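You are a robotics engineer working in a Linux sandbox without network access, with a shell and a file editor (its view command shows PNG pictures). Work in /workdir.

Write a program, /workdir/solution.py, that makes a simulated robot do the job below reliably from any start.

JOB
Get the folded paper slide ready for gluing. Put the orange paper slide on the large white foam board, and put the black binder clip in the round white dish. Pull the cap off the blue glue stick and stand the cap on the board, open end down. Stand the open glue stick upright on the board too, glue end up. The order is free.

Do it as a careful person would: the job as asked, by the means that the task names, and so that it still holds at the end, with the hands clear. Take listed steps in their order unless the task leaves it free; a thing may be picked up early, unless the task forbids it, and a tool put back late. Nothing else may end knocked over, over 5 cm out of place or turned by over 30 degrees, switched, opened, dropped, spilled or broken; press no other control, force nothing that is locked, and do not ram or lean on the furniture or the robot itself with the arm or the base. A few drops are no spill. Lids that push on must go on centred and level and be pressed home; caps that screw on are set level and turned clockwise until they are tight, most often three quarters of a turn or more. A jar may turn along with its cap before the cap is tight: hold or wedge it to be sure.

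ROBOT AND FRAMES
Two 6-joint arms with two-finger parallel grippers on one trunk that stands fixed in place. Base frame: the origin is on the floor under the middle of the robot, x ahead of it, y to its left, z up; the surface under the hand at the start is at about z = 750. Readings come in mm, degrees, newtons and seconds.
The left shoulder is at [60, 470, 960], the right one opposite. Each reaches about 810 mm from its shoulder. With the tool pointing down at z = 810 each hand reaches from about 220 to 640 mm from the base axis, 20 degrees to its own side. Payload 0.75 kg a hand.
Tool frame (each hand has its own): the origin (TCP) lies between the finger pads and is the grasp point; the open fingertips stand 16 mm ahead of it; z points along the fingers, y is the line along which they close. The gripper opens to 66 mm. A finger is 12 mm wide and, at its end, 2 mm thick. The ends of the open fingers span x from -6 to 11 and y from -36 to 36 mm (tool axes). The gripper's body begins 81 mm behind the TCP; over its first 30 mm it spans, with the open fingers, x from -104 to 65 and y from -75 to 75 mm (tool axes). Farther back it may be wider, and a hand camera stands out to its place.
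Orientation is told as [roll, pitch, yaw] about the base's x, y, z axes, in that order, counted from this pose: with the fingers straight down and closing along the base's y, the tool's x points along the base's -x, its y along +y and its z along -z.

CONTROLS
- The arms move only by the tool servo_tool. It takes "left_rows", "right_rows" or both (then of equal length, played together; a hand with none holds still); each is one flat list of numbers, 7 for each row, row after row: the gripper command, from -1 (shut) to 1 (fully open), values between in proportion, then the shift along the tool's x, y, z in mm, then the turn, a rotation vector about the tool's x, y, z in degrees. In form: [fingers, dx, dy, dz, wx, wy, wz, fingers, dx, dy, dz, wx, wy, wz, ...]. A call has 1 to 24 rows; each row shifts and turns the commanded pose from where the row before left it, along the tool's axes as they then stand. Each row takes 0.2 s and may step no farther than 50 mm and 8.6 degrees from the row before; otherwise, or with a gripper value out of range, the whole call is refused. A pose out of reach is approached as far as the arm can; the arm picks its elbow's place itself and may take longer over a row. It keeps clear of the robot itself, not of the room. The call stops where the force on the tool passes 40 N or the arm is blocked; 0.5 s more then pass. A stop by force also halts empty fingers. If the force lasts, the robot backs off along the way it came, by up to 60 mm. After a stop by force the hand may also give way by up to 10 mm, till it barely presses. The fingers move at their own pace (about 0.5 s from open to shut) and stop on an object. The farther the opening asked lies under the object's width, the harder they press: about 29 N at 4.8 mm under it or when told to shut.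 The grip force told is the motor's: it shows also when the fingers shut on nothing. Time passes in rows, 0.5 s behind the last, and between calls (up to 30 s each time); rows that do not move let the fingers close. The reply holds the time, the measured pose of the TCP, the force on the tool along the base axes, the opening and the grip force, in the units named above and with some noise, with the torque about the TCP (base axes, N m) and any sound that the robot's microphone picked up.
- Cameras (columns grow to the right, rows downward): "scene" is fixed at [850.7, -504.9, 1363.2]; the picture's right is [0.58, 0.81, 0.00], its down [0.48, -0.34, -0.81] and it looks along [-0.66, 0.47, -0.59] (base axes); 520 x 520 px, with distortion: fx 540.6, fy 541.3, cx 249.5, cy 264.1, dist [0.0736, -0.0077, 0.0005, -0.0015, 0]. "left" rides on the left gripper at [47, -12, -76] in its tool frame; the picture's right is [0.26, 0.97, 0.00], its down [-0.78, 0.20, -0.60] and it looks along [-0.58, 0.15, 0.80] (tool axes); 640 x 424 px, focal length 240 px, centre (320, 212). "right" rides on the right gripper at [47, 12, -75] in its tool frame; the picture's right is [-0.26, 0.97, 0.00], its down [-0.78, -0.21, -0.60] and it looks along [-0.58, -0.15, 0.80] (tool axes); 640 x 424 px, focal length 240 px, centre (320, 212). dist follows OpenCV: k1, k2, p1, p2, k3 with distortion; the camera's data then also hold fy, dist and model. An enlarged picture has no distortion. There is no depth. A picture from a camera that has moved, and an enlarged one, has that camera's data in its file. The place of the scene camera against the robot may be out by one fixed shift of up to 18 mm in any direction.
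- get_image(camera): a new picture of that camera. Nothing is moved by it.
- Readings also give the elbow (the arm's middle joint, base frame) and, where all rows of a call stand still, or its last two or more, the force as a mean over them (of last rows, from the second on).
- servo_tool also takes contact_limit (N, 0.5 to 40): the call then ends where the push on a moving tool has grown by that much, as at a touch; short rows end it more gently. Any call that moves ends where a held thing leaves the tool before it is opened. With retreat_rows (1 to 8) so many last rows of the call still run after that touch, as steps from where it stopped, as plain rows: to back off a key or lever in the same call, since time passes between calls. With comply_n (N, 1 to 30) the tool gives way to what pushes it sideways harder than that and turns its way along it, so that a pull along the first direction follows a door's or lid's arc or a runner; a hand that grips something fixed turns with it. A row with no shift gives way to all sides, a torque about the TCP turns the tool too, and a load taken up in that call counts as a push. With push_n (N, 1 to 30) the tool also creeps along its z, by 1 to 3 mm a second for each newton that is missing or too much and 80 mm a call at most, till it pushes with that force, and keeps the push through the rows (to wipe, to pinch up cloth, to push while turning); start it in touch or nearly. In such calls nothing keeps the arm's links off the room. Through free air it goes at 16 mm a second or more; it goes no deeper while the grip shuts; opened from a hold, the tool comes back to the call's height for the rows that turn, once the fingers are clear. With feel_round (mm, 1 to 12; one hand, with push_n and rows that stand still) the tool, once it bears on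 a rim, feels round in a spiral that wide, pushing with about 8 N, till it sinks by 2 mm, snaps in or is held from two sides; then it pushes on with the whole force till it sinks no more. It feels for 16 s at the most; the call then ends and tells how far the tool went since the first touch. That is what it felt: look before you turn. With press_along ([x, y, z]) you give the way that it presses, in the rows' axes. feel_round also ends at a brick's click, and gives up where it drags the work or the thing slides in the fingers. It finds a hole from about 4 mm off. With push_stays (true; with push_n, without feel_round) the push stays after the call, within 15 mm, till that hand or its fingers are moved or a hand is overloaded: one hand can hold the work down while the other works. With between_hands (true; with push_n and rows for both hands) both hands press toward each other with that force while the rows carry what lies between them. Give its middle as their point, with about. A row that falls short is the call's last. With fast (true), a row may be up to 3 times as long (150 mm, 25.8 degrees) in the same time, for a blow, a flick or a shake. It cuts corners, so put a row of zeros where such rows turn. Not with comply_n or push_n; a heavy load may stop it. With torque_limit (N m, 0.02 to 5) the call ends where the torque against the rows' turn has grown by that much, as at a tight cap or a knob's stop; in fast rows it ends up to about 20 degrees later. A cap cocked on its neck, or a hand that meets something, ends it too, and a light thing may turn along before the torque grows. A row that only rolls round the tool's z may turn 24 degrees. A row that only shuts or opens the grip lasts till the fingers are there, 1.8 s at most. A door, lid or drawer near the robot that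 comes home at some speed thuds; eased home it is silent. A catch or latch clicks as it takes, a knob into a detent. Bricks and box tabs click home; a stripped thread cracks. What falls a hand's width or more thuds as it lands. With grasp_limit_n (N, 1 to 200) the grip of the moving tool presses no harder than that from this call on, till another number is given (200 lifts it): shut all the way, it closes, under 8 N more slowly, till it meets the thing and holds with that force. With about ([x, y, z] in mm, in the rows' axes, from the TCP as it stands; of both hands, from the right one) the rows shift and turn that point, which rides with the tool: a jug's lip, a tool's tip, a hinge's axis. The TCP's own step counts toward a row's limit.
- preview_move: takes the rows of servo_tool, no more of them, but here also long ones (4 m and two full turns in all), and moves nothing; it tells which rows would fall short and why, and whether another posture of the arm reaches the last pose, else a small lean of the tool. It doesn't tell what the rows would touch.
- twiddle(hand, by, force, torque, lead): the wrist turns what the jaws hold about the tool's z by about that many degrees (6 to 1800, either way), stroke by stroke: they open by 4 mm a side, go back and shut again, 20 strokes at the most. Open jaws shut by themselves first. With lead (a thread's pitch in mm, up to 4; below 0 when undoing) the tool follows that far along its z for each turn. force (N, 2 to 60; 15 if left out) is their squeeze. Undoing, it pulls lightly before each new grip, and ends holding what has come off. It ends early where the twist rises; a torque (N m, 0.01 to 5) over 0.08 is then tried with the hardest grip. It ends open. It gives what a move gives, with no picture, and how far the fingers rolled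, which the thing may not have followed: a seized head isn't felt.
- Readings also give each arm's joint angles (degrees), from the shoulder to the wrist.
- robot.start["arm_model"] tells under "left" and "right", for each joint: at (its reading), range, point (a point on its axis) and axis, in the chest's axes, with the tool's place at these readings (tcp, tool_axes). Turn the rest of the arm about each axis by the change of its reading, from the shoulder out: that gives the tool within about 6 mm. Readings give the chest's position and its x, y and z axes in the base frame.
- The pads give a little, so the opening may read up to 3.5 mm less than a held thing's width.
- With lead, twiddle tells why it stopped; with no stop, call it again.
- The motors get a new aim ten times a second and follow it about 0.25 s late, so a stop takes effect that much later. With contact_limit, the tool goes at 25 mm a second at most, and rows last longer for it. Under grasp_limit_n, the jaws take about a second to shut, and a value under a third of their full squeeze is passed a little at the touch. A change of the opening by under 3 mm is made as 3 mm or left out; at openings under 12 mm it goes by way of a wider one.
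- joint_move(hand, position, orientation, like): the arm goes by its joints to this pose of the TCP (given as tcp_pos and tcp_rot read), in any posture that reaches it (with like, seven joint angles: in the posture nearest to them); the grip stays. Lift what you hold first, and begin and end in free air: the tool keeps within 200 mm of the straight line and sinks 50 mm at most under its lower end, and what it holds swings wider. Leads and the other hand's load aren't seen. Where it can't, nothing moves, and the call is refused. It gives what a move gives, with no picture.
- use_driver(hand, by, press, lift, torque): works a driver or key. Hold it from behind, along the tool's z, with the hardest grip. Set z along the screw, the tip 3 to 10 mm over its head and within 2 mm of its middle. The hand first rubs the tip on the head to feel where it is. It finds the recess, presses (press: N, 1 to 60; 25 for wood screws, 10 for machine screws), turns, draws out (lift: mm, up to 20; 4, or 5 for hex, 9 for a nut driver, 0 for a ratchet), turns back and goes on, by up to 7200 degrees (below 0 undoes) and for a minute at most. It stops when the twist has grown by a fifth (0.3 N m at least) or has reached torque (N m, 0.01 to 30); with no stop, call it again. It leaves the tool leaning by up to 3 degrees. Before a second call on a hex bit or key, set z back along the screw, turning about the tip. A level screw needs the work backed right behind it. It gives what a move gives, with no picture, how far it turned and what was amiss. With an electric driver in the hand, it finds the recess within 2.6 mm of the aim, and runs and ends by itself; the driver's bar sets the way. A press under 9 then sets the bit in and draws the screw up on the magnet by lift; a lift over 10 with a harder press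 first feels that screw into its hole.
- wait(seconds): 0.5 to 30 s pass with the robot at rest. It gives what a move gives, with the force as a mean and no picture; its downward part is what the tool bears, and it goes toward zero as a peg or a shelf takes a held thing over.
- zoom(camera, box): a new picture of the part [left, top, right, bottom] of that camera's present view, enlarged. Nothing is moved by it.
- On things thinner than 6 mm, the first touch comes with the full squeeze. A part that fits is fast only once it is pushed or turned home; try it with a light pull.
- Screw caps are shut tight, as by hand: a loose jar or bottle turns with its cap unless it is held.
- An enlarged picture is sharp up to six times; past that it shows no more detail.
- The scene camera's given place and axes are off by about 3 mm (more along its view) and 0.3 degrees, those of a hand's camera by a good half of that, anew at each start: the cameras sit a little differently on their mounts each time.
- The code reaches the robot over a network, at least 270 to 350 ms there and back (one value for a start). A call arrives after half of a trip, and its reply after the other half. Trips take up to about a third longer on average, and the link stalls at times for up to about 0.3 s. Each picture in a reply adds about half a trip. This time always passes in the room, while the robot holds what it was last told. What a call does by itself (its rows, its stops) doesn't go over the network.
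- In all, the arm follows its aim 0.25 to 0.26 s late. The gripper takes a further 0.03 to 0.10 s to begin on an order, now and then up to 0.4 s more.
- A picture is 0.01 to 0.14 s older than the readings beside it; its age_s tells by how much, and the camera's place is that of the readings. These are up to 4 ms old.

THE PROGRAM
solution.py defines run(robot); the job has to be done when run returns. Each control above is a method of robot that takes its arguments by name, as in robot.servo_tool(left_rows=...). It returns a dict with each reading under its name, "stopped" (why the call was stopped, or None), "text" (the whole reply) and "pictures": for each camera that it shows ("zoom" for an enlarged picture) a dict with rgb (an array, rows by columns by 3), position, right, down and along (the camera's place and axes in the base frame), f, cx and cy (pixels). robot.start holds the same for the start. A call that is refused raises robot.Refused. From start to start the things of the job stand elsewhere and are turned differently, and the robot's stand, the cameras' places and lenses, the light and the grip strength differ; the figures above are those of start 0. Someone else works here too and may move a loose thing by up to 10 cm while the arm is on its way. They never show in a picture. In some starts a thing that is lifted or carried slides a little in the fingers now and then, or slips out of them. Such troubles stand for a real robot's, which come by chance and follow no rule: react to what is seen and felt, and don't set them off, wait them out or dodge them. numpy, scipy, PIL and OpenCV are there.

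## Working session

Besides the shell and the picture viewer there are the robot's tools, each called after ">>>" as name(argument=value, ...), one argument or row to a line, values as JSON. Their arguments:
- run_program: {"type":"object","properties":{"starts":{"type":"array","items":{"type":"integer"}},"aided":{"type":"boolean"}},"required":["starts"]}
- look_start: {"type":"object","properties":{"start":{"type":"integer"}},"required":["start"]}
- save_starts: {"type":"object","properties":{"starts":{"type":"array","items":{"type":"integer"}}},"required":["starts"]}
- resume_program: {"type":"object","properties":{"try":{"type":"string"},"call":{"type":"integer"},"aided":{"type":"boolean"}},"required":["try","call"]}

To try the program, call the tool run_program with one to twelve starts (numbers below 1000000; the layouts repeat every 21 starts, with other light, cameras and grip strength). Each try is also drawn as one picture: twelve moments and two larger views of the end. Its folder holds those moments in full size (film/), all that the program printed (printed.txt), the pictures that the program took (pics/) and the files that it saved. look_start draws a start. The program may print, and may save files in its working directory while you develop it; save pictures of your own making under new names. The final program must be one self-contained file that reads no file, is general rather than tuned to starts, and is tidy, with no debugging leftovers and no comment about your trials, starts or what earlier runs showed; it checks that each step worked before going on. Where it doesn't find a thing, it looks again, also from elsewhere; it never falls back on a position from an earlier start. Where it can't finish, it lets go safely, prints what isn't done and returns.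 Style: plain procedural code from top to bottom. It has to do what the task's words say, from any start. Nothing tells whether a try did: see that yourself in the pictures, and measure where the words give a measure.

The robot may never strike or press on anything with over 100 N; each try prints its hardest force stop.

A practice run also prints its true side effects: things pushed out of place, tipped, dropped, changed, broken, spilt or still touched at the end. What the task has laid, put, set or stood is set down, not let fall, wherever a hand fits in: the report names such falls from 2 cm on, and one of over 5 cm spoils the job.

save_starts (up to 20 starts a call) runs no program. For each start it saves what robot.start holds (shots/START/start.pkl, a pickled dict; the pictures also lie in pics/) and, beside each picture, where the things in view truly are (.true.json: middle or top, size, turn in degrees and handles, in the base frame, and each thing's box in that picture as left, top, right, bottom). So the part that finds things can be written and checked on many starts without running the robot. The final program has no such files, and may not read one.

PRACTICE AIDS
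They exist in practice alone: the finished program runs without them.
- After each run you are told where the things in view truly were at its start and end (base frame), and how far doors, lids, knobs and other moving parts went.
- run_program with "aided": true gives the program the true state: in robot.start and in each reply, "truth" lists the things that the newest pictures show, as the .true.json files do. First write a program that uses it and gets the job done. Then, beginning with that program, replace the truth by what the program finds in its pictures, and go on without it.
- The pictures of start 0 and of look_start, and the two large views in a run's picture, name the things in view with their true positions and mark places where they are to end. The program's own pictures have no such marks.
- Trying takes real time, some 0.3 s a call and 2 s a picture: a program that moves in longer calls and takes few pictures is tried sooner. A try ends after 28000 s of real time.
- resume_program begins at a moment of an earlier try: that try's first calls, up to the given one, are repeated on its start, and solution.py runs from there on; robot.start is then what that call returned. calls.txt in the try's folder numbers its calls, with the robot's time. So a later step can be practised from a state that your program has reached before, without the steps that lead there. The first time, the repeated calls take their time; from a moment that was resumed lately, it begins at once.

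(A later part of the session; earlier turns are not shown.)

```bash
cd /workdir && cat src/dev_wrap.py && cat src/10_base.py
```

```text
import pickle,traceback
STATE=[];VIEWS=[];LOG=[]
def note(*a):
    def f(x):
        if isinstance(x,tuple) and len(x)==2 and isinstance(x[0],np.ndarray): return '%s y%.0f up%.1f'%(np.round(x[0],1),heading_of(x[1][:,0] if x[1][2,2]>.5 else x[1][:,2]),x[1][2,2])
        if isinstance(x,np.ndarray): return str(np.round(x,1 if abs(x).max()>1 else 2))
        return '%.2f'%x if isinstance(x,float) else str(x)
    LOG.append('%.0f v%d '%(STATE[0]['now']['clock'],len(VIEWS)-1)+' '.join(f(x) for x in a))
_print=print
def print(*a):
    note('PRINT',*a);_print(*a)
_snap=snap
def snap(state,camera):
    v=_snap(state,camera);VIEWS.append(v);v['cal']=state['calibration'];v['places']=dict(state['places']);v['held']=state[camera]['held'] if camera!='scene' else None;return v
_look=look
def look(state,hand):
    v=_look(state,hand);v['cal']=state['calibration']
    if not v['matched']: note('unmatched')
    return v
_run=run
def run(robot):
    np.set_printoptions(suppress=True,linewidth=200)
    try: _run(robot)
    finally:
        open('log.txt','w').write('\n'.join(LOG)+'\n')
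        pickle.dump(dict(V=[{k:x for k,x in v.items() if k!='colours'} for v in VIEWS],T={},start=dict(robot.start),S={k:v for k,v in STATE[0].items() if k!='robot'}),open('data.pkl','wb'))
"""Get the folded paper slide ready for gluing.

The hands' true poses are found by matching the table's grain in the hand cameras against a map of it
from the scene camera. Things are found by colour and measured by fitting their outlines.
Units are millimetres and degrees; places are in the base frame.
"""
import itertools

import cv2
import numpy as np
from scipy.optimize import least_squares
from scipy.spatial.transform import Rotation

HANDS = ("left", "right")
TABLE = 750.0
UP = np.array([0.0, 0.0, 1.0])
FINGERS_DOWN = np.diag([-1.0, 1.0, -1.0])
JOINTS = [0, 1, 3, 4, 5, 6]         # the third joint of the readings does not move
WIDE = 66.0                         # full opening
TIP = 18.0                          # fingertips ahead of the TCP
PAD = np.array([3.0, 0.0, 8.0])     # middle of the finger pads in tool axes
HAND_LENGTH = 200.0                 # wrist to TCP
REACH = 592.0                       # shoulder to wrist, short of a stretched arm
CLEAR = TABLE + 135.0               # TCP height that passes over all things
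LOOK_BACK = 110.0                   # from how far back along the fingers a thing is first measured
PLINTH = (182.0, 836.0)             # front and top of the robot's own plinth
STIFFNESS = np.array([200, 230, 350, 90, 100, 30.0])    # of the joints, in N m a radian

# For each thing: its width between the fingers, their opening before and after, and how high it is carried.
WIDTH = {"shut stick": 19.5, "open stick": 19, "cap": 19.5, "slide": 0, "clip": 31}
OPENING = {"shut stick": 44, "open stick": 44, "cap": 40, "slide": 16, "clip": 44}
CARRY_HEIGHT = {"shut stick": 10, "open stick": 10, "cap": 10, "slide": 25, "clip": 20}
GRIP_HEIGHT = {"shut stick": 75, "open stick": 42, "cap": 15}
# Where the things may go on the board, the best place first.
STICK_SPOTS = [(x, y) for y in (-80, -95, -55) for x in (0, -35, 35)]
CAP_SPOTS = [(x, y) for y in (-30, -5, -60, -90, 30) for x in (0, 45, -45)]
SLIDE_SPOTS = [(0, 58), (0, 70), (0, 40), (0, 0), (0, -55)]

# Calibration vector: scene camera shift and turn, then for each arm its joint offsets, the sag of four
# joints, and a shift and turn of the tool.
SCENE_PART = slice(0, 6)
ARM_PART = {"left": slice(6, 22), "right": slice(22, 38)}
NO_ERROR = np.zeros(16)
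ARM_SPREAD = [2, 1, 1, 3, 2, 4] + [1] * 4 + [2] * 3 + [0.3] * 3
CALIBRATION_SPREAD = np.array([12] * 3 + [0.35] * 3 + ARM_SPREAD * 2, float)
ARM_DRIFT = np.array([0] * 10 + [0.5] * 3 + [0.08] * 3)
MAP_BOX = (130, 800, -540, 540)     # x and y range of the table's map, one pixel a millimetre

# The corners of a shut finger's two convex parts, in tool axes.
BLADE = [(8, 0.4, 18.5), (-2.6, 0.4, 18.5), (-27, 6.5, -56.5), (20.6, 6.5, -41.5), (18.5, 24.3, -34.5), (-27, 24, -56.5)]
KNUCKLE = [(x, y, z) for x, z in ((22, -40), (30, -47), (29, -58), (24, -72), (-27, -72), (-27, -56)) for y in (5, 24)]


class Failed(Exception):
    """A step did not work out."""


# ---------------------------------------------------------------- geometry and kinematics

def turn(vector):
    """Rotation matrix of a rotation vector."""
    return cv2.Rodrigues(np.radians(np.asarray(vector, float)))[0]


def turn_between(a, b):
    """Rotation vector, in base axes, that takes the axes a to the axes b."""
    return Rotation.from_matrix(b @ a.T).as_rotvec(degrees=True)


def swing(a, b):
    """The least turn that takes the direction a to the direction b."""
    axis = np.cross(a, b)
    return turn(axis / (np.linalg.norm(axis) + 1e-12) * np.degrees(np.arctan2(np.linalg.norm(axis), np.dot(a, b))))


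def attitude(heading, tilt=0.0, lean=0.0):
    """Tool axes: the fingers point down, tilted toward the heading and leaning to its left."""
    return turn([0, 0, heading]) @ turn([lean, 0, 0]) @ turn([0, -tilt, 0]) @ FINGERS_DOWN


def level(heading):
    return np.array([np.cos(np.radians(heading)), np.sin(np.radians(heading)), 0.0])


def heading_of(vector):
    return np.degrees(np.arctan2(vector[1], vector[0]))


def wrap(angle, period=360.0):
    return (angle + period / 2) % period - period / 2


def at_height(point, z):
    return np.array([point[0], point[1], z], float)


def apart(a, b):
    """Distance on the table."""
    return float(np.hypot(a[0] - b[0], a[1] - b[1]))


def chain(arm, q):
    """TCP, tool axes and Jacobian (per radian) of the ideal arm."""
    rot, shift, axes, points = np.eye(3), np.zeros(3), [], []
    for axis, point, angle in zip(arm["axis"], arm["point"], q - arm["zero"]):
        axes.append(rot @ axis)
        points.append(rot @ point + shift)
        step = turn(axis * angle)
        shift = shift + rot @ (point - step @ point)
        rot = rot @ step
    tcp = rot @ arm["tcp"] + shift
    return tcp, rot @ arm["axes"], np.vstack([np.cross(axes, tcp - np.array(points)).T, np.transpose(axes)])


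def forward(arm, q, error=NO_ERROR):
    """TCP, tool axes and Jacobian at the read joint angles q, for an arm with the given errors."""
    tcp, axes, jacobian = chain(arm, q)
    if not error.any():
        return tcp, axes, jacobian
    bent = q + error[:6]
    bent[1:5] += error[6:10] * jacobian[2, 1:5] / 500
    tcp, axes, jacobian = chain(arm, bent)
    return tcp + axes @ error[10:13], axes @ turn(error[13:]), jacobian


def inverse(arm, tcp, axes, seed, error=NO_ERROR):
    """Joint angles near the seed for a tool pose, or None."""
    q, weight = np.array(seed, float), np.array([1, 1, 1, 200, 200, 200.0])
    for _ in range(40):
        p, r, jacobian = forward(arm, q, error)
        miss = weight * np.r_[tcp - p, np.radians(turn_between(r, axes))]
        if np.abs(miss).max() < 0.02:
            return q
        a = jacobian * weight[:, None]
        step = np.linalg.solve(a.T @ a + 4 * np.eye(6), a.T @ miss)
        q += np.degrees(step * min(1.0, 0.3 / np.abs(step).max()))
    return None


def new_arm(start, hand):
    model, chest = start["arm_model"][hand], np.array(start["chest position"], float)
    axis = np.array(model["axis"], float)[JOINTS]
    arm = {"axis": axis / np.linalg.norm(axis, axis=1)[:, None],
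           "point": np.array(model["point"], float)[JOINTS] + chest,
           "zero": np.array(model["at"], float)[JOINTS],
           "range": np.array(model["range"], float)[JOINTS],
           "tcp": np.array(model["tcp"], float) + chest,
           "axes": Rotation.from_matrix(np.transpose(model["tool_axes"])).as_matrix(),
           "play": np.zeros((2, 6)), "opening": WIDE, "matches": 0, "held": None, "aim_known": True}
    arm["shoulder"] = arm["point"][1]
    tcp, axes = read_pose(start, hand)
    picture = start["pictures"][hand]
    arm["camera_place"] = axes.T @ (picture["position"] - tcp)
    arm["camera_axes"] = axes.T @ camera_axes(picture)
    arm["camera_shift"] = np.zeros(3)
    arm["q"] = inverse(arm, tcp, axes, arm["zero"])
    arm["aim"] = arm["q"].copy()
    return arm


def read_pose(reply, hand):
    rot = Rotation.from_euler("xyz", reply[hand + "_tcp_rot"], degrees=True).as_matrix()
    return np.array(reply[hand + "_tcp_pos"], float), rot @ FINGERS_DOWN


def new_state(robot):
    """All that the program knows: the robot's readings, its calibration and where the things are."""
    state = {"robot": robot, "now": robot.start, "calibration": np.zeros(38),
             "covariance": np.diag(CALIBRATION_SPREAD ** 2), "places": {}}
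    for hand in HANDS:
        state[hand] = new_arm(robot.start, hand)
    return state


def error_of(state, hand):
    return state["calibration"][ARM_PART[hand]]


def pose_of(state, hand):
    """Where the hand truly is."""
    return forward(state[hand], state[hand]["q"], error_of(state, hand))[:2]


def posture_for(state, hand, tcp, axes):
    """Joint angles for a true tool pose, clear of the joints' limits and of a straight wrist, or None."""
    arm = state[hand]
    wrist = tcp - HAND_LENGTH * axes[:, 2]
    if not 200 < np.linalg.norm(wrist - arm["shoulder"]) < REACH:
        return None
    side = arm["axis"][0][2]
    bearing = heading_of(wrist - arm["shoulder"])
    heading = heading_of(np.cross(axes[:, 1], UP))
    q = np.array([side * bearing, 35, 80, 0, 65, side * wrap(bearing - heading)])
    upright = attitude(heading)
    for share in (0.0, 0.4, 0.7, 1.0):
        between = turn(share * turn_between(upright, axes)) @ upright
        q = inverse(arm, wrist + HAND_LENGTH * between[:, 2], between, q, error_of(state, hand))
        if q is None:
            return None
    inside = np.all(q > arm["range"][:, 0] + 6) and np.all(q < arm["range"][:, 1] - 6)
    return q if inside and q[4] > 14 else None


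# ---------------------------------------------------------------- moving

def take_readings(state, reply):
    state["now"] = reply
    for hand in HANDS:
        seed = np.array(reply[hand + "_joint angles"], float)[JOINTS]
        q = inverse(state[hand], *read_pose(reply, hand), seed)
        state[hand]["q"] = seed if q is None else q


def play_of(arm, q):
    """By how much each joint's aim has to lead it, backward and forward, to overcome its friction."""
    tcp, axes, _ = chain(arm, q)
    lever = apart(tcp - HAND_LENGTH * axes[:, 2], arm["shoulder"])
    usual = np.array([[-0.2, 0.65 - 0.0048 * lever, -0.45, -0.25, -0.3, -0.25], [0.2, 0.72, 0.45, 0.25, 0.3, 0.25]])
    return usual + arm["play"]


def rows_through(arm, aims):
    """Rows that take the commanded pose through these joint aims."""
    rows, (tcp, axes, _) = [], chain(arm, arm["aim"])
    for aim in aims:
        goal, goal_axes, _ = chain(arm, aim)
        shift, spin = goal - tcp, turn_between(axes, goal_axes)
        count = int(max(np.linalg.norm(shift) / 48, np.linalg.norm(spin) / 8.3)) + 1
        for _ in range(count):
            rows.append([2 * arm["opening"] / WIDE - 1, *(axes.T @ shift / count), *(axes.T @ spin / count)])
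            axes = turn(spin / count) @ axes
        tcp = goal
    return rows


def send(state, aims, **options):
    """Command each named hand's joint aims in turn. Tells whether no arm was stopped or fell short."""
    rows = {hand: rows_through(state[hand], aims[hand]) for hand in aims}
    for first in range(0, max(map(len, rows.values())), 24):
        flat = {hand + "_rows": np.ravel(rows[hand][first:first + 24]).tolist() for hand in aims}
        reply = state["robot"].servo_tool(**flat, **options)
        take_readings(state, reply)
        if reply["stopped"] or any("out of reach" in key for key in reply):
            print("a move ended early:", reply["stopped"] or "out of reach")
            for hand in aims:
                state[hand].update(aim=state[hand]["q"].copy(), aim_known=False)
            return False
    for hand in aims:
        state[hand]["aim"] = np.array(aims[hand][-1])
    return True


def follow(state, hand, path, learn=True):
    """Move through joint postures, each joint's aim leading it by its play."""
    arm = state[hand]
    lead, way, last, aims = arm["aim"] - arm["q"], np.zeros(6), arm["q"], []
    for q in path:
        moving = np.abs(q - last) > [0.03, 0.035, 0.06, 0.15, 0.12, 0.2]
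        way = np.where(moving, np.sign(q - last), way)
        last = np.where(moving, q, last)
        play = play_of(arm, q)
        aims.append(last + np.where(way > 0, play[1], np.where(way < 0, play[0], lead)))
    if not send(state, {hand: aims + aims[-1:]}):
        raise Failed("the %s hand could not finish a move" % hand)
    if learn and not arm["aim_known"]:
        arm.update(aim=arm["aim"] + arm["q"] - last, aim_known=True)
    elif learn:
        surprise = np.clip(last - arm["q"], -0.6, 0.6) * (way != 0)
        arm["play"] += surprise * np.array([np.where(way < 0, 0.55, 0.25), np.where(way > 0, 0.55, 0.25)])


def line(state, hand, tcp, axes=None, step=20.0, learn=True):
    """Move the TCP along a straight line, by so many millimetres a row."""
    arm = state[hand]
    start, start_axes = pose_of(state, hand)
    spin = np.zeros(3) if axes is None else turn_between(start_axes, axes)
    count = int(max(np.linalg.norm(tcp - start) / step, np.linalg.norm(spin) / (step / 4))) + 1
    q, path = arm["q"], []
    for share in np.arange(1, count + 1) / count:
        q = inverse(arm, start + share * (tcp - start), turn(share * spin) @ start_axes, q, error_of(state, hand))
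        if q is None:
            raise Failed("a place is out of the %s hand's reach" % hand)
        path.append(q)
    follow(state, hand, path, learn)


def settle(state, hand, tcp, axes, within=1.2, tries=6):
    """Work off what the joints' friction leaves of a move. Returns the remaining distance."""
    arm = state[hand]
    for _ in range(tries):
        here, here_axes, jacobian = forward(arm, arm["q"], error_of(state, hand))
        if np.linalg.norm(turn_between(here_axes, axes)) > 1.3 or np.linalg.norm(tcp - here) > 8:
            line(state, hand, tcp, axes)
        elif np.linalg.norm(tcp - here) > within:
            change = np.degrees(np.linalg.solve(jacobian[:3, :3], tcp - here))
            follow(state, hand, [arm["q"] + np.r_[change, 0, 0, 0]])
        else:
            break
    return np.linalg.norm(tcp - pose_of(state, hand)[0])


def travel(state, hand, tcp, axes):
    """Go to a far pose: up, across above all things, and down."""
    arm, error = state[hand], error_of(state, hand)
    here, here_axes = pose_of(state, hand)
    if here[2] < CLEAR - 10:
        line(state, hand, at_height(here, CLEAR), here_axes, step=30)
    above = at_height(tcp, max(tcp[2], CLEAR))
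    goal = posture_for(state, hand, above, axes)
    if goal is None:
        raise Failed("a place is out of the %s hand's reach" % hand)
    start, path = arm["q"], []
    count = int(np.max(np.abs(goal - start) / [4, 4, 5, 7, 7, 7])) + 1
    for share in np.arange(1, count + 1) / count:
        q = start + share * (goal - start)
        p, r, _ = forward(arm, q, error)
        if p[2] < CLEAR - 10:
            raised = inverse(arm, at_height(p, CLEAR - 10), r, q, error)
            q = q if raised is None else raised
        path.append(q)
    follow(state, hand, path)
    if tcp[2] < above[2]:
        line(state, hand, tcp, axes)


def grip(state, hand, opening, force=200.0):
    """Open or shut the fingers with the arm at rest. Returns the opening that they come to."""
    arm = state[hand]
    arm["opening"] = opening
    send(state, {hand: [arm["aim"]] * 3}, grasp_limit_n=force)
    return state["now"][hand + "_opening"]


# ---------------------------------------------------------------- cameras

def camera_axes(picture):
    return Rotation.from_matrix(np.column_stack([picture["right"], picture["down"], picture["along"]])).as_matrix()


def camera_of(state, view, calibration=None):
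    """True place and axes of the camera that took a view."""
    calibration = state["calibration"] if calibration is None else calibration
    if view["camera"] == "scene":
        error = calibration[SCENE_PART]
        return view["position"] + error[:3], turn(error[3:]) @ camera_axes(view)
    arm = state[view["camera"]]
    tcp, axes, _ = forward(arm, view["q"], calibration[ARM_PART[view["camera"]]])
    return tcp + axes @ (arm["camera_place"] + arm["camera_shift"]), axes @ arm["camera_axes"]


def project(view, camera, points):
    """Pixels of points; those behind the camera land far outside the picture."""
    local = (np.asarray(points) - camera[0]) @ camera[1]
    depth = np.maximum(local[..., 2], 1.0)
    x, y = local[..., 0] / depth, local[..., 1] / depth
    if "dist" in view:
        k1, k2, p1, p2, k3 = view["dist"]
        r = np.minimum(x * x + y * y, 2.0)
        gain = 1 + r * (k1 + r * (k2 + r * k3))
        x, y = x * gain + 2 * p1 * x * y + p2 * (r + 2 * x * x), y * gain + p1 * (r + 2 * y * y) + 2 * p2 * x * y
    pixels = np.stack([view["cx"] + view["f"] * x, view["cy"] + view.get("fy", view["f"]) * y], -1)
    return np.where(local[..., 2:] > 1, np.clip(pixels, -2e4, 2e4), -2e4)


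def rays_of(view, camera, pixels):
    pixels = np.asarray(pixels, float).reshape(-1, 1, 2)
    matrix = np.array([[view["f"], 0, view["cx"]], [0, view.get("fy", view["f"]), view["cy"]], [0, 0, 1]])
    flat = cv2.undistortPoints(pixels, matrix, np.array(view.get("dist", [0.0] * 5), float))[:, 0]
    return np.c_[flat, np.ones(len(flat))] @ camera[1].T


def meet_level(origin, rays, z=TABLE):
    """Where rays meet a level plane; those that never do land far away."""
    return origin + rays * ((z - origin[2]) / np.minimum(rays[..., 2:], -1e-3))


def as_view(state, camera, picture):
    """A picture with its camera's name and, for a hand's camera, the arm's posture."""
    view = dict(picture, camera=camera)
    if camera != "scene":
        arm = state[camera]
        axes = camera_axes(picture) @ arm["camera_axes"].T
        q = inverse(arm, picture["position"] - axes @ arm["camera_place"], axes, arm["q"])
        arm["q"] = view["q"] = arm["q"] if q is None else q
        view["opening"] = state["now"][camera + "_opening"]
        view["mount"] = (arm["camera_place"] + arm["camera_shift"], arm["camera_axes"])
    return view


def snap(state, camera):
    return as_view(state, camera, state["robot"].get_image(camera=camera)["pictures"][camera])


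def zoom(state, camera, box):
    reply = state["robot"].zoom(camera=camera, box=[int(round(value)) for value in box])
    return as_view(state, camera, reply["pictures"]["zoom"])


# ---------------------------------------------------------------- calibration on the table's grain

def table_grid(box):
    x, y = np.meshgrid(np.arange(box[0], box[1]), np.arange(box[2], box[3]), indexing="ij")
    return np.stack([x, y, np.full(x.shape, TABLE)], -1).astype(np.float32)


def grain_of(view, camera, points):
    """The table's fine pattern at a grid of points, scaled to even contrast; zero where no table shows."""
    pixels = project(view, camera, points).astype(np.float32)
    image = cv2.remap(view["rgb"], pixels[..., 0], pixels[..., 1], cv2.INTER_LINEAR)
    hue, saturation, value = cv2.split(cv2.cvtColor(cv2.GaussianBlur(image, (0, 0), 1), cv2.COLOR_RGB2HSV))
    wood = (hue > 4) & (hue < 30) & (saturation > 25) & (saturation < 140) & (value > 45)
    wood = cv2.erode(wood.astype(np.uint8), np.ones((7, 7), np.uint8)).astype(np.float32)
    grey = np.log(cv2.cvtColor(image, cv2.COLOR_RGB2GRAY).astype(np.float32) + 5)

    def blur(values, width):
        return cv2.GaussianBlur(values * wood, (0, 0), width) / (cv2.GaussianBlur(wood, (0, 0), width) + 1e-4)

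    fine = blur(grey, 0.8) - blur(grey, 2.5)
    return wood * fine / np.sqrt(blur(fine * fine, 6) + 1e-6)


def map_table(state):
    """Map the table's grain from enlarged scene pictures, by the scene camera's given place."""
    scene = state["robot"].start["pictures"]["scene"]
    given = (scene["position"], camera_axes(scene))
    size = scene["rgb"].shape[0]
    work = project(scene, given, table_grid((230, 660, -400, 420))[::10, ::10]).reshape(-1, 2)
    work = work[np.all((work > 0) & (work < size), axis=1)]
    side, grid = size * 0.3, table_grid(MAP_BOX)
    low, high = work.min(0), work.max(0)
    corners = [np.linspace(a, max(a, b - side), int(np.ceil((b - a) / side))) for a, b in zip(low, high)]
    total, count = np.zeros(grid.shape[:2], np.float32), np.zeros(grid.shape[:2], np.float32)
    for left in np.minimum(corners[0], size - side):
        for top in np.minimum(corners[1], size - side):
            if np.all((work > [left, top]) & (work < [left + side, top + side]), axis=1).sum() > 100:
                grain = grain_of(zoom(state, "scene", [left, top, left + side, top + side]), given, grid)
                total += grain
                count += grain != 0
    state["map"] = total / np.maximum(count, 1)


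def map_to_table(state, points, calibration):
    """Where points of the map truly lie."""
    given, error = state["robot"].start["pictures"]["scene"]["position"], calibration[SCENE_PART]
    return meet_level(given + error[:3], (points - given) @ turn(error[3:]).T)


def match_grain(state, view, calibration, search):
    """Pixels of a hand's view and the points of the map that show the same grain."""
    half, table_map = 16, state["map"]
    camera = camera_of(state, view, calibration)
    grid = table_grid(MAP_BOX)
    points = map_to_table(state, grid, calibration)
    grain = grain_of(view, camera, points)
    coarseness = np.sum((points - camera[0]) ** 2, axis=-1) / (camera[0][2] - TABLE) / view["f"]
    seen, found, edge = [], [], half + search
    for i in range(edge, grain.shape[0] - edge, 14):
        for j in range(edge, grain.shape[1] - edge, 14):
            if coarseness[i, j] > 2.2 or grain[i, j] == 0:
                continue
            patch, around = grain[i - half:i + half, j - half:j + half], table_map[i - edge:i + edge, j - edge:j + edge]
            if np.mean(patch != 0) < 0.85 or np.mean(around != 0) < 0.4:
                continue
            score = cv2.matchTemplate(around, patch, cv2.TM_CCORR) / patch.size
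            a, b = np.unravel_index(score.argmax(), score.shape)
            if 0 < a < 2 * search and 0 < b < 2 * search and score[a, b] > 0.25:
                fine = [(s[2] - s[0]) / (4 * s[1] - 2 * s[0] - 2 * s[2] + 1e-9)
                        for s in (score[a - 1:a + 2, b], score[a, b - 1:b + 2])]
                seen.append(points[i, j])
                found.append(grid[i, j] + [a + fine[0] - search, b + fine[1] - search, 0])
    if len(seen) < 12:
        return None
    seen, found = np.array(seen), np.array(found)
    agree = cv2.findHomography(seen[:, :2], found[:, :2], cv2.RANSAC, 2.0, maxIters=5000)[1]
    if agree is None or agree.sum() < max(12, 0.4 * len(seen)):
        return None
    agree = agree.ravel() > 0
    return project(view, camera, seen[agree]), found[agree]


def calibrate(state, view):
    """Update the calibration from a hand's view (an iterated Kalman step). Tells whether the grain matched."""
    prior, covariance = state["calibration"], state["covariance"].copy()
    part = ARM_PART[view["camera"]]
    covariance[part, part] += np.diag(ARM_DRIFT ** 2)
    root = np.linalg.cholesky(covariance)
    calibration = prior
    for search in (45 if state[view["camera"]]["matches"] < 3 else 22, 4):
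        match = match_grain(state, view, calibration, search)
        if match is None:
            return False
        pixels, points = match
        weight = 2 * min(1.0, np.sqrt(30 / len(points)))

        def misses(scaled):
            guess = prior + root @ scaled
            camera = camera_of(state, view, guess)
            gap = meet_level(camera[0], rays_of(view, camera, pixels)) - map_to_table(state, points, guess)
            return np.r_[weight * gap[:, :2].ravel(), scaled]

        fit = least_squares(misses, np.linalg.solve(root, calibration - prior), method="lm", x_scale=1.0)
        calibration = prior + root @ fit.x
    if np.sum(fit.x ** 2) > 80:
        return False
    state[view["camera"]]["matches"] += 1
    state["calibration"] = calibration
    state["covariance"] = root @ np.linalg.inv(fit.jac.T @ fit.jac) @ root.T
    return True


def look(state, hand):
    """A new view from a hand's camera, which also serves the calibration."""
    view = snap(state, hand)
    view["matched"] = calibrate(state, view)
    return view
```

```bash
cd /workdir && cat dv.py show.py; ls; ls runs
```

```text
import glob,pickle,types,time,sys
from PIL import Image
for f in sorted(glob.glob('/workdir/src/[0-9]*.py')): exec(compile(open(f).read(),f,'exec'))
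np.set_printoptions(precision=2,suppress=True,linewidth=220)
def load(run):
    D=pickle.load(open(glob.glob(f'/workdir/runs/{run}*/data.pkl')[0],'rb'))
    S=D['S'];S['robot']=types.SimpleNamespace(start=D['start'])
    for v in D['V']:
        if v['camera']!='scene': v.setdefault('mount',(S[v['camera']]['camera_place'],S[v['camera']]['camera_axes']))
    return S,D['V'],D['T']
def reset(S):
    S['calibration']=np.zeros(38);S['covariance']=np.diag(CALIBRATION_SPREAD**2)
def sheet(ims,cols,out='/tmp/a.png',size=None):
    if size: ims=[cv2.resize(i,size,interpolation=cv2.INTER_AREA if i.shape[1]>size[0] else cv2.INTER_CUBIC) for i in ims]
    ims=[i if i.ndim==3 else np.dstack([i]*3) for i in ims]
    w=max(i.shape[1] for i in ims);h=max(i.shape[0] for i in ims)
    M=np.zeros((h*((len(ims)+cols-1)//cols),w*cols,3),np.uint8)
    for k,i in enumerate(ims): M[(k//cols)*h:(k//cols)*h+i.shape[0],(k%cols)*w:(k%cols)*w+i.shape[1]]=i
    Image.fromarray(M).save(out)
import json
def shot(k):
    st=pickle.load(open(f'/workdir/shots/{k}/start.pkl','rb'));T={}
    for c in('scene','left','right'):
        for t in json.load(open(f'/workdir/shots/{k}/pics/000_{c}.true.json'))['things']: T.setdefault(t['name'],{}).update(t)
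    S=new_state(types.SimpleNamespace(start=st))
    return S,as_view(S,'scene',st['pictures']['scene']),T
RUNS=['007_start1','007_start3','007_start9','007_start13','007_start14','007_start16']
def overlay(v,cam,parts,size=320,mask=None,margin=.35):
    px=project(v,cam,np.vstack([p for p,c in parts]));lo,hi=px.min(0),px.max(0);c=(lo+hi)/2;k=size/((hi-lo).max()*(1+margin))
    M=np.array([[k,0,size/2-k*c[0]],[0,k,size/2-k*c[1]]])
    im=cv2.warpAffine(v['rgb'],M,(size,size),flags=cv2.INTER_CUBIC)
    if mask is not None:
        m=cv2.warpAffine(mask.astype(np.uint8)*255,M,(size,size),flags=cv2.INTER_LINEAR)>127
        im[cv2.morphologyEx(m.astype(np.uint8),cv2.MORPH_GRADIENT,np.ones((2,2)))>0]=(255,255,0)
    for p,col in parts: cv2.polylines(im,[np.int32((hull_of(v,cam,p)@M[:,:2].T+M[:,2])*8)],True,(255,0,0) if col else (0,255,0),1,cv2.LINE_AA,3)
    return im
import sys
exec(open('dv.py').read())
S,V,T=load(sys.argv[1]);ims=[]
for i in sys.argv[2].split(','):
    v=V[int(i)];im=v['rgb'].copy()
    if v['camera']!='scene': im=im[:330,70:570].copy()
    cv2.putText(im,i,(5,20),0,.7,(255,0,0),2);ims.append(im)
sheet(ims,int(sys.argv[3]) if len(sys.argv)>3 else 4,size=(450,297))
an1.py
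an2.py
an3.py
an4.py
an5.py
build.sh
cal0.pkl
devlib.py
dv.py
mont.py
pics
reach.py
reg0.pkl
runs
shots
show.py
solution.py
src
start0
t1.py
tab.py
v1.py
v2.py
v3.py
v4.py
v5.py
v6.py
vis.py
002_start0
003_start0
004_start0
005_start1
006_start0
007_start1
007_start13
007_start14
007_start16
007_start3
007_start9
008_start0
009_start0
010_start0
011_start0
```

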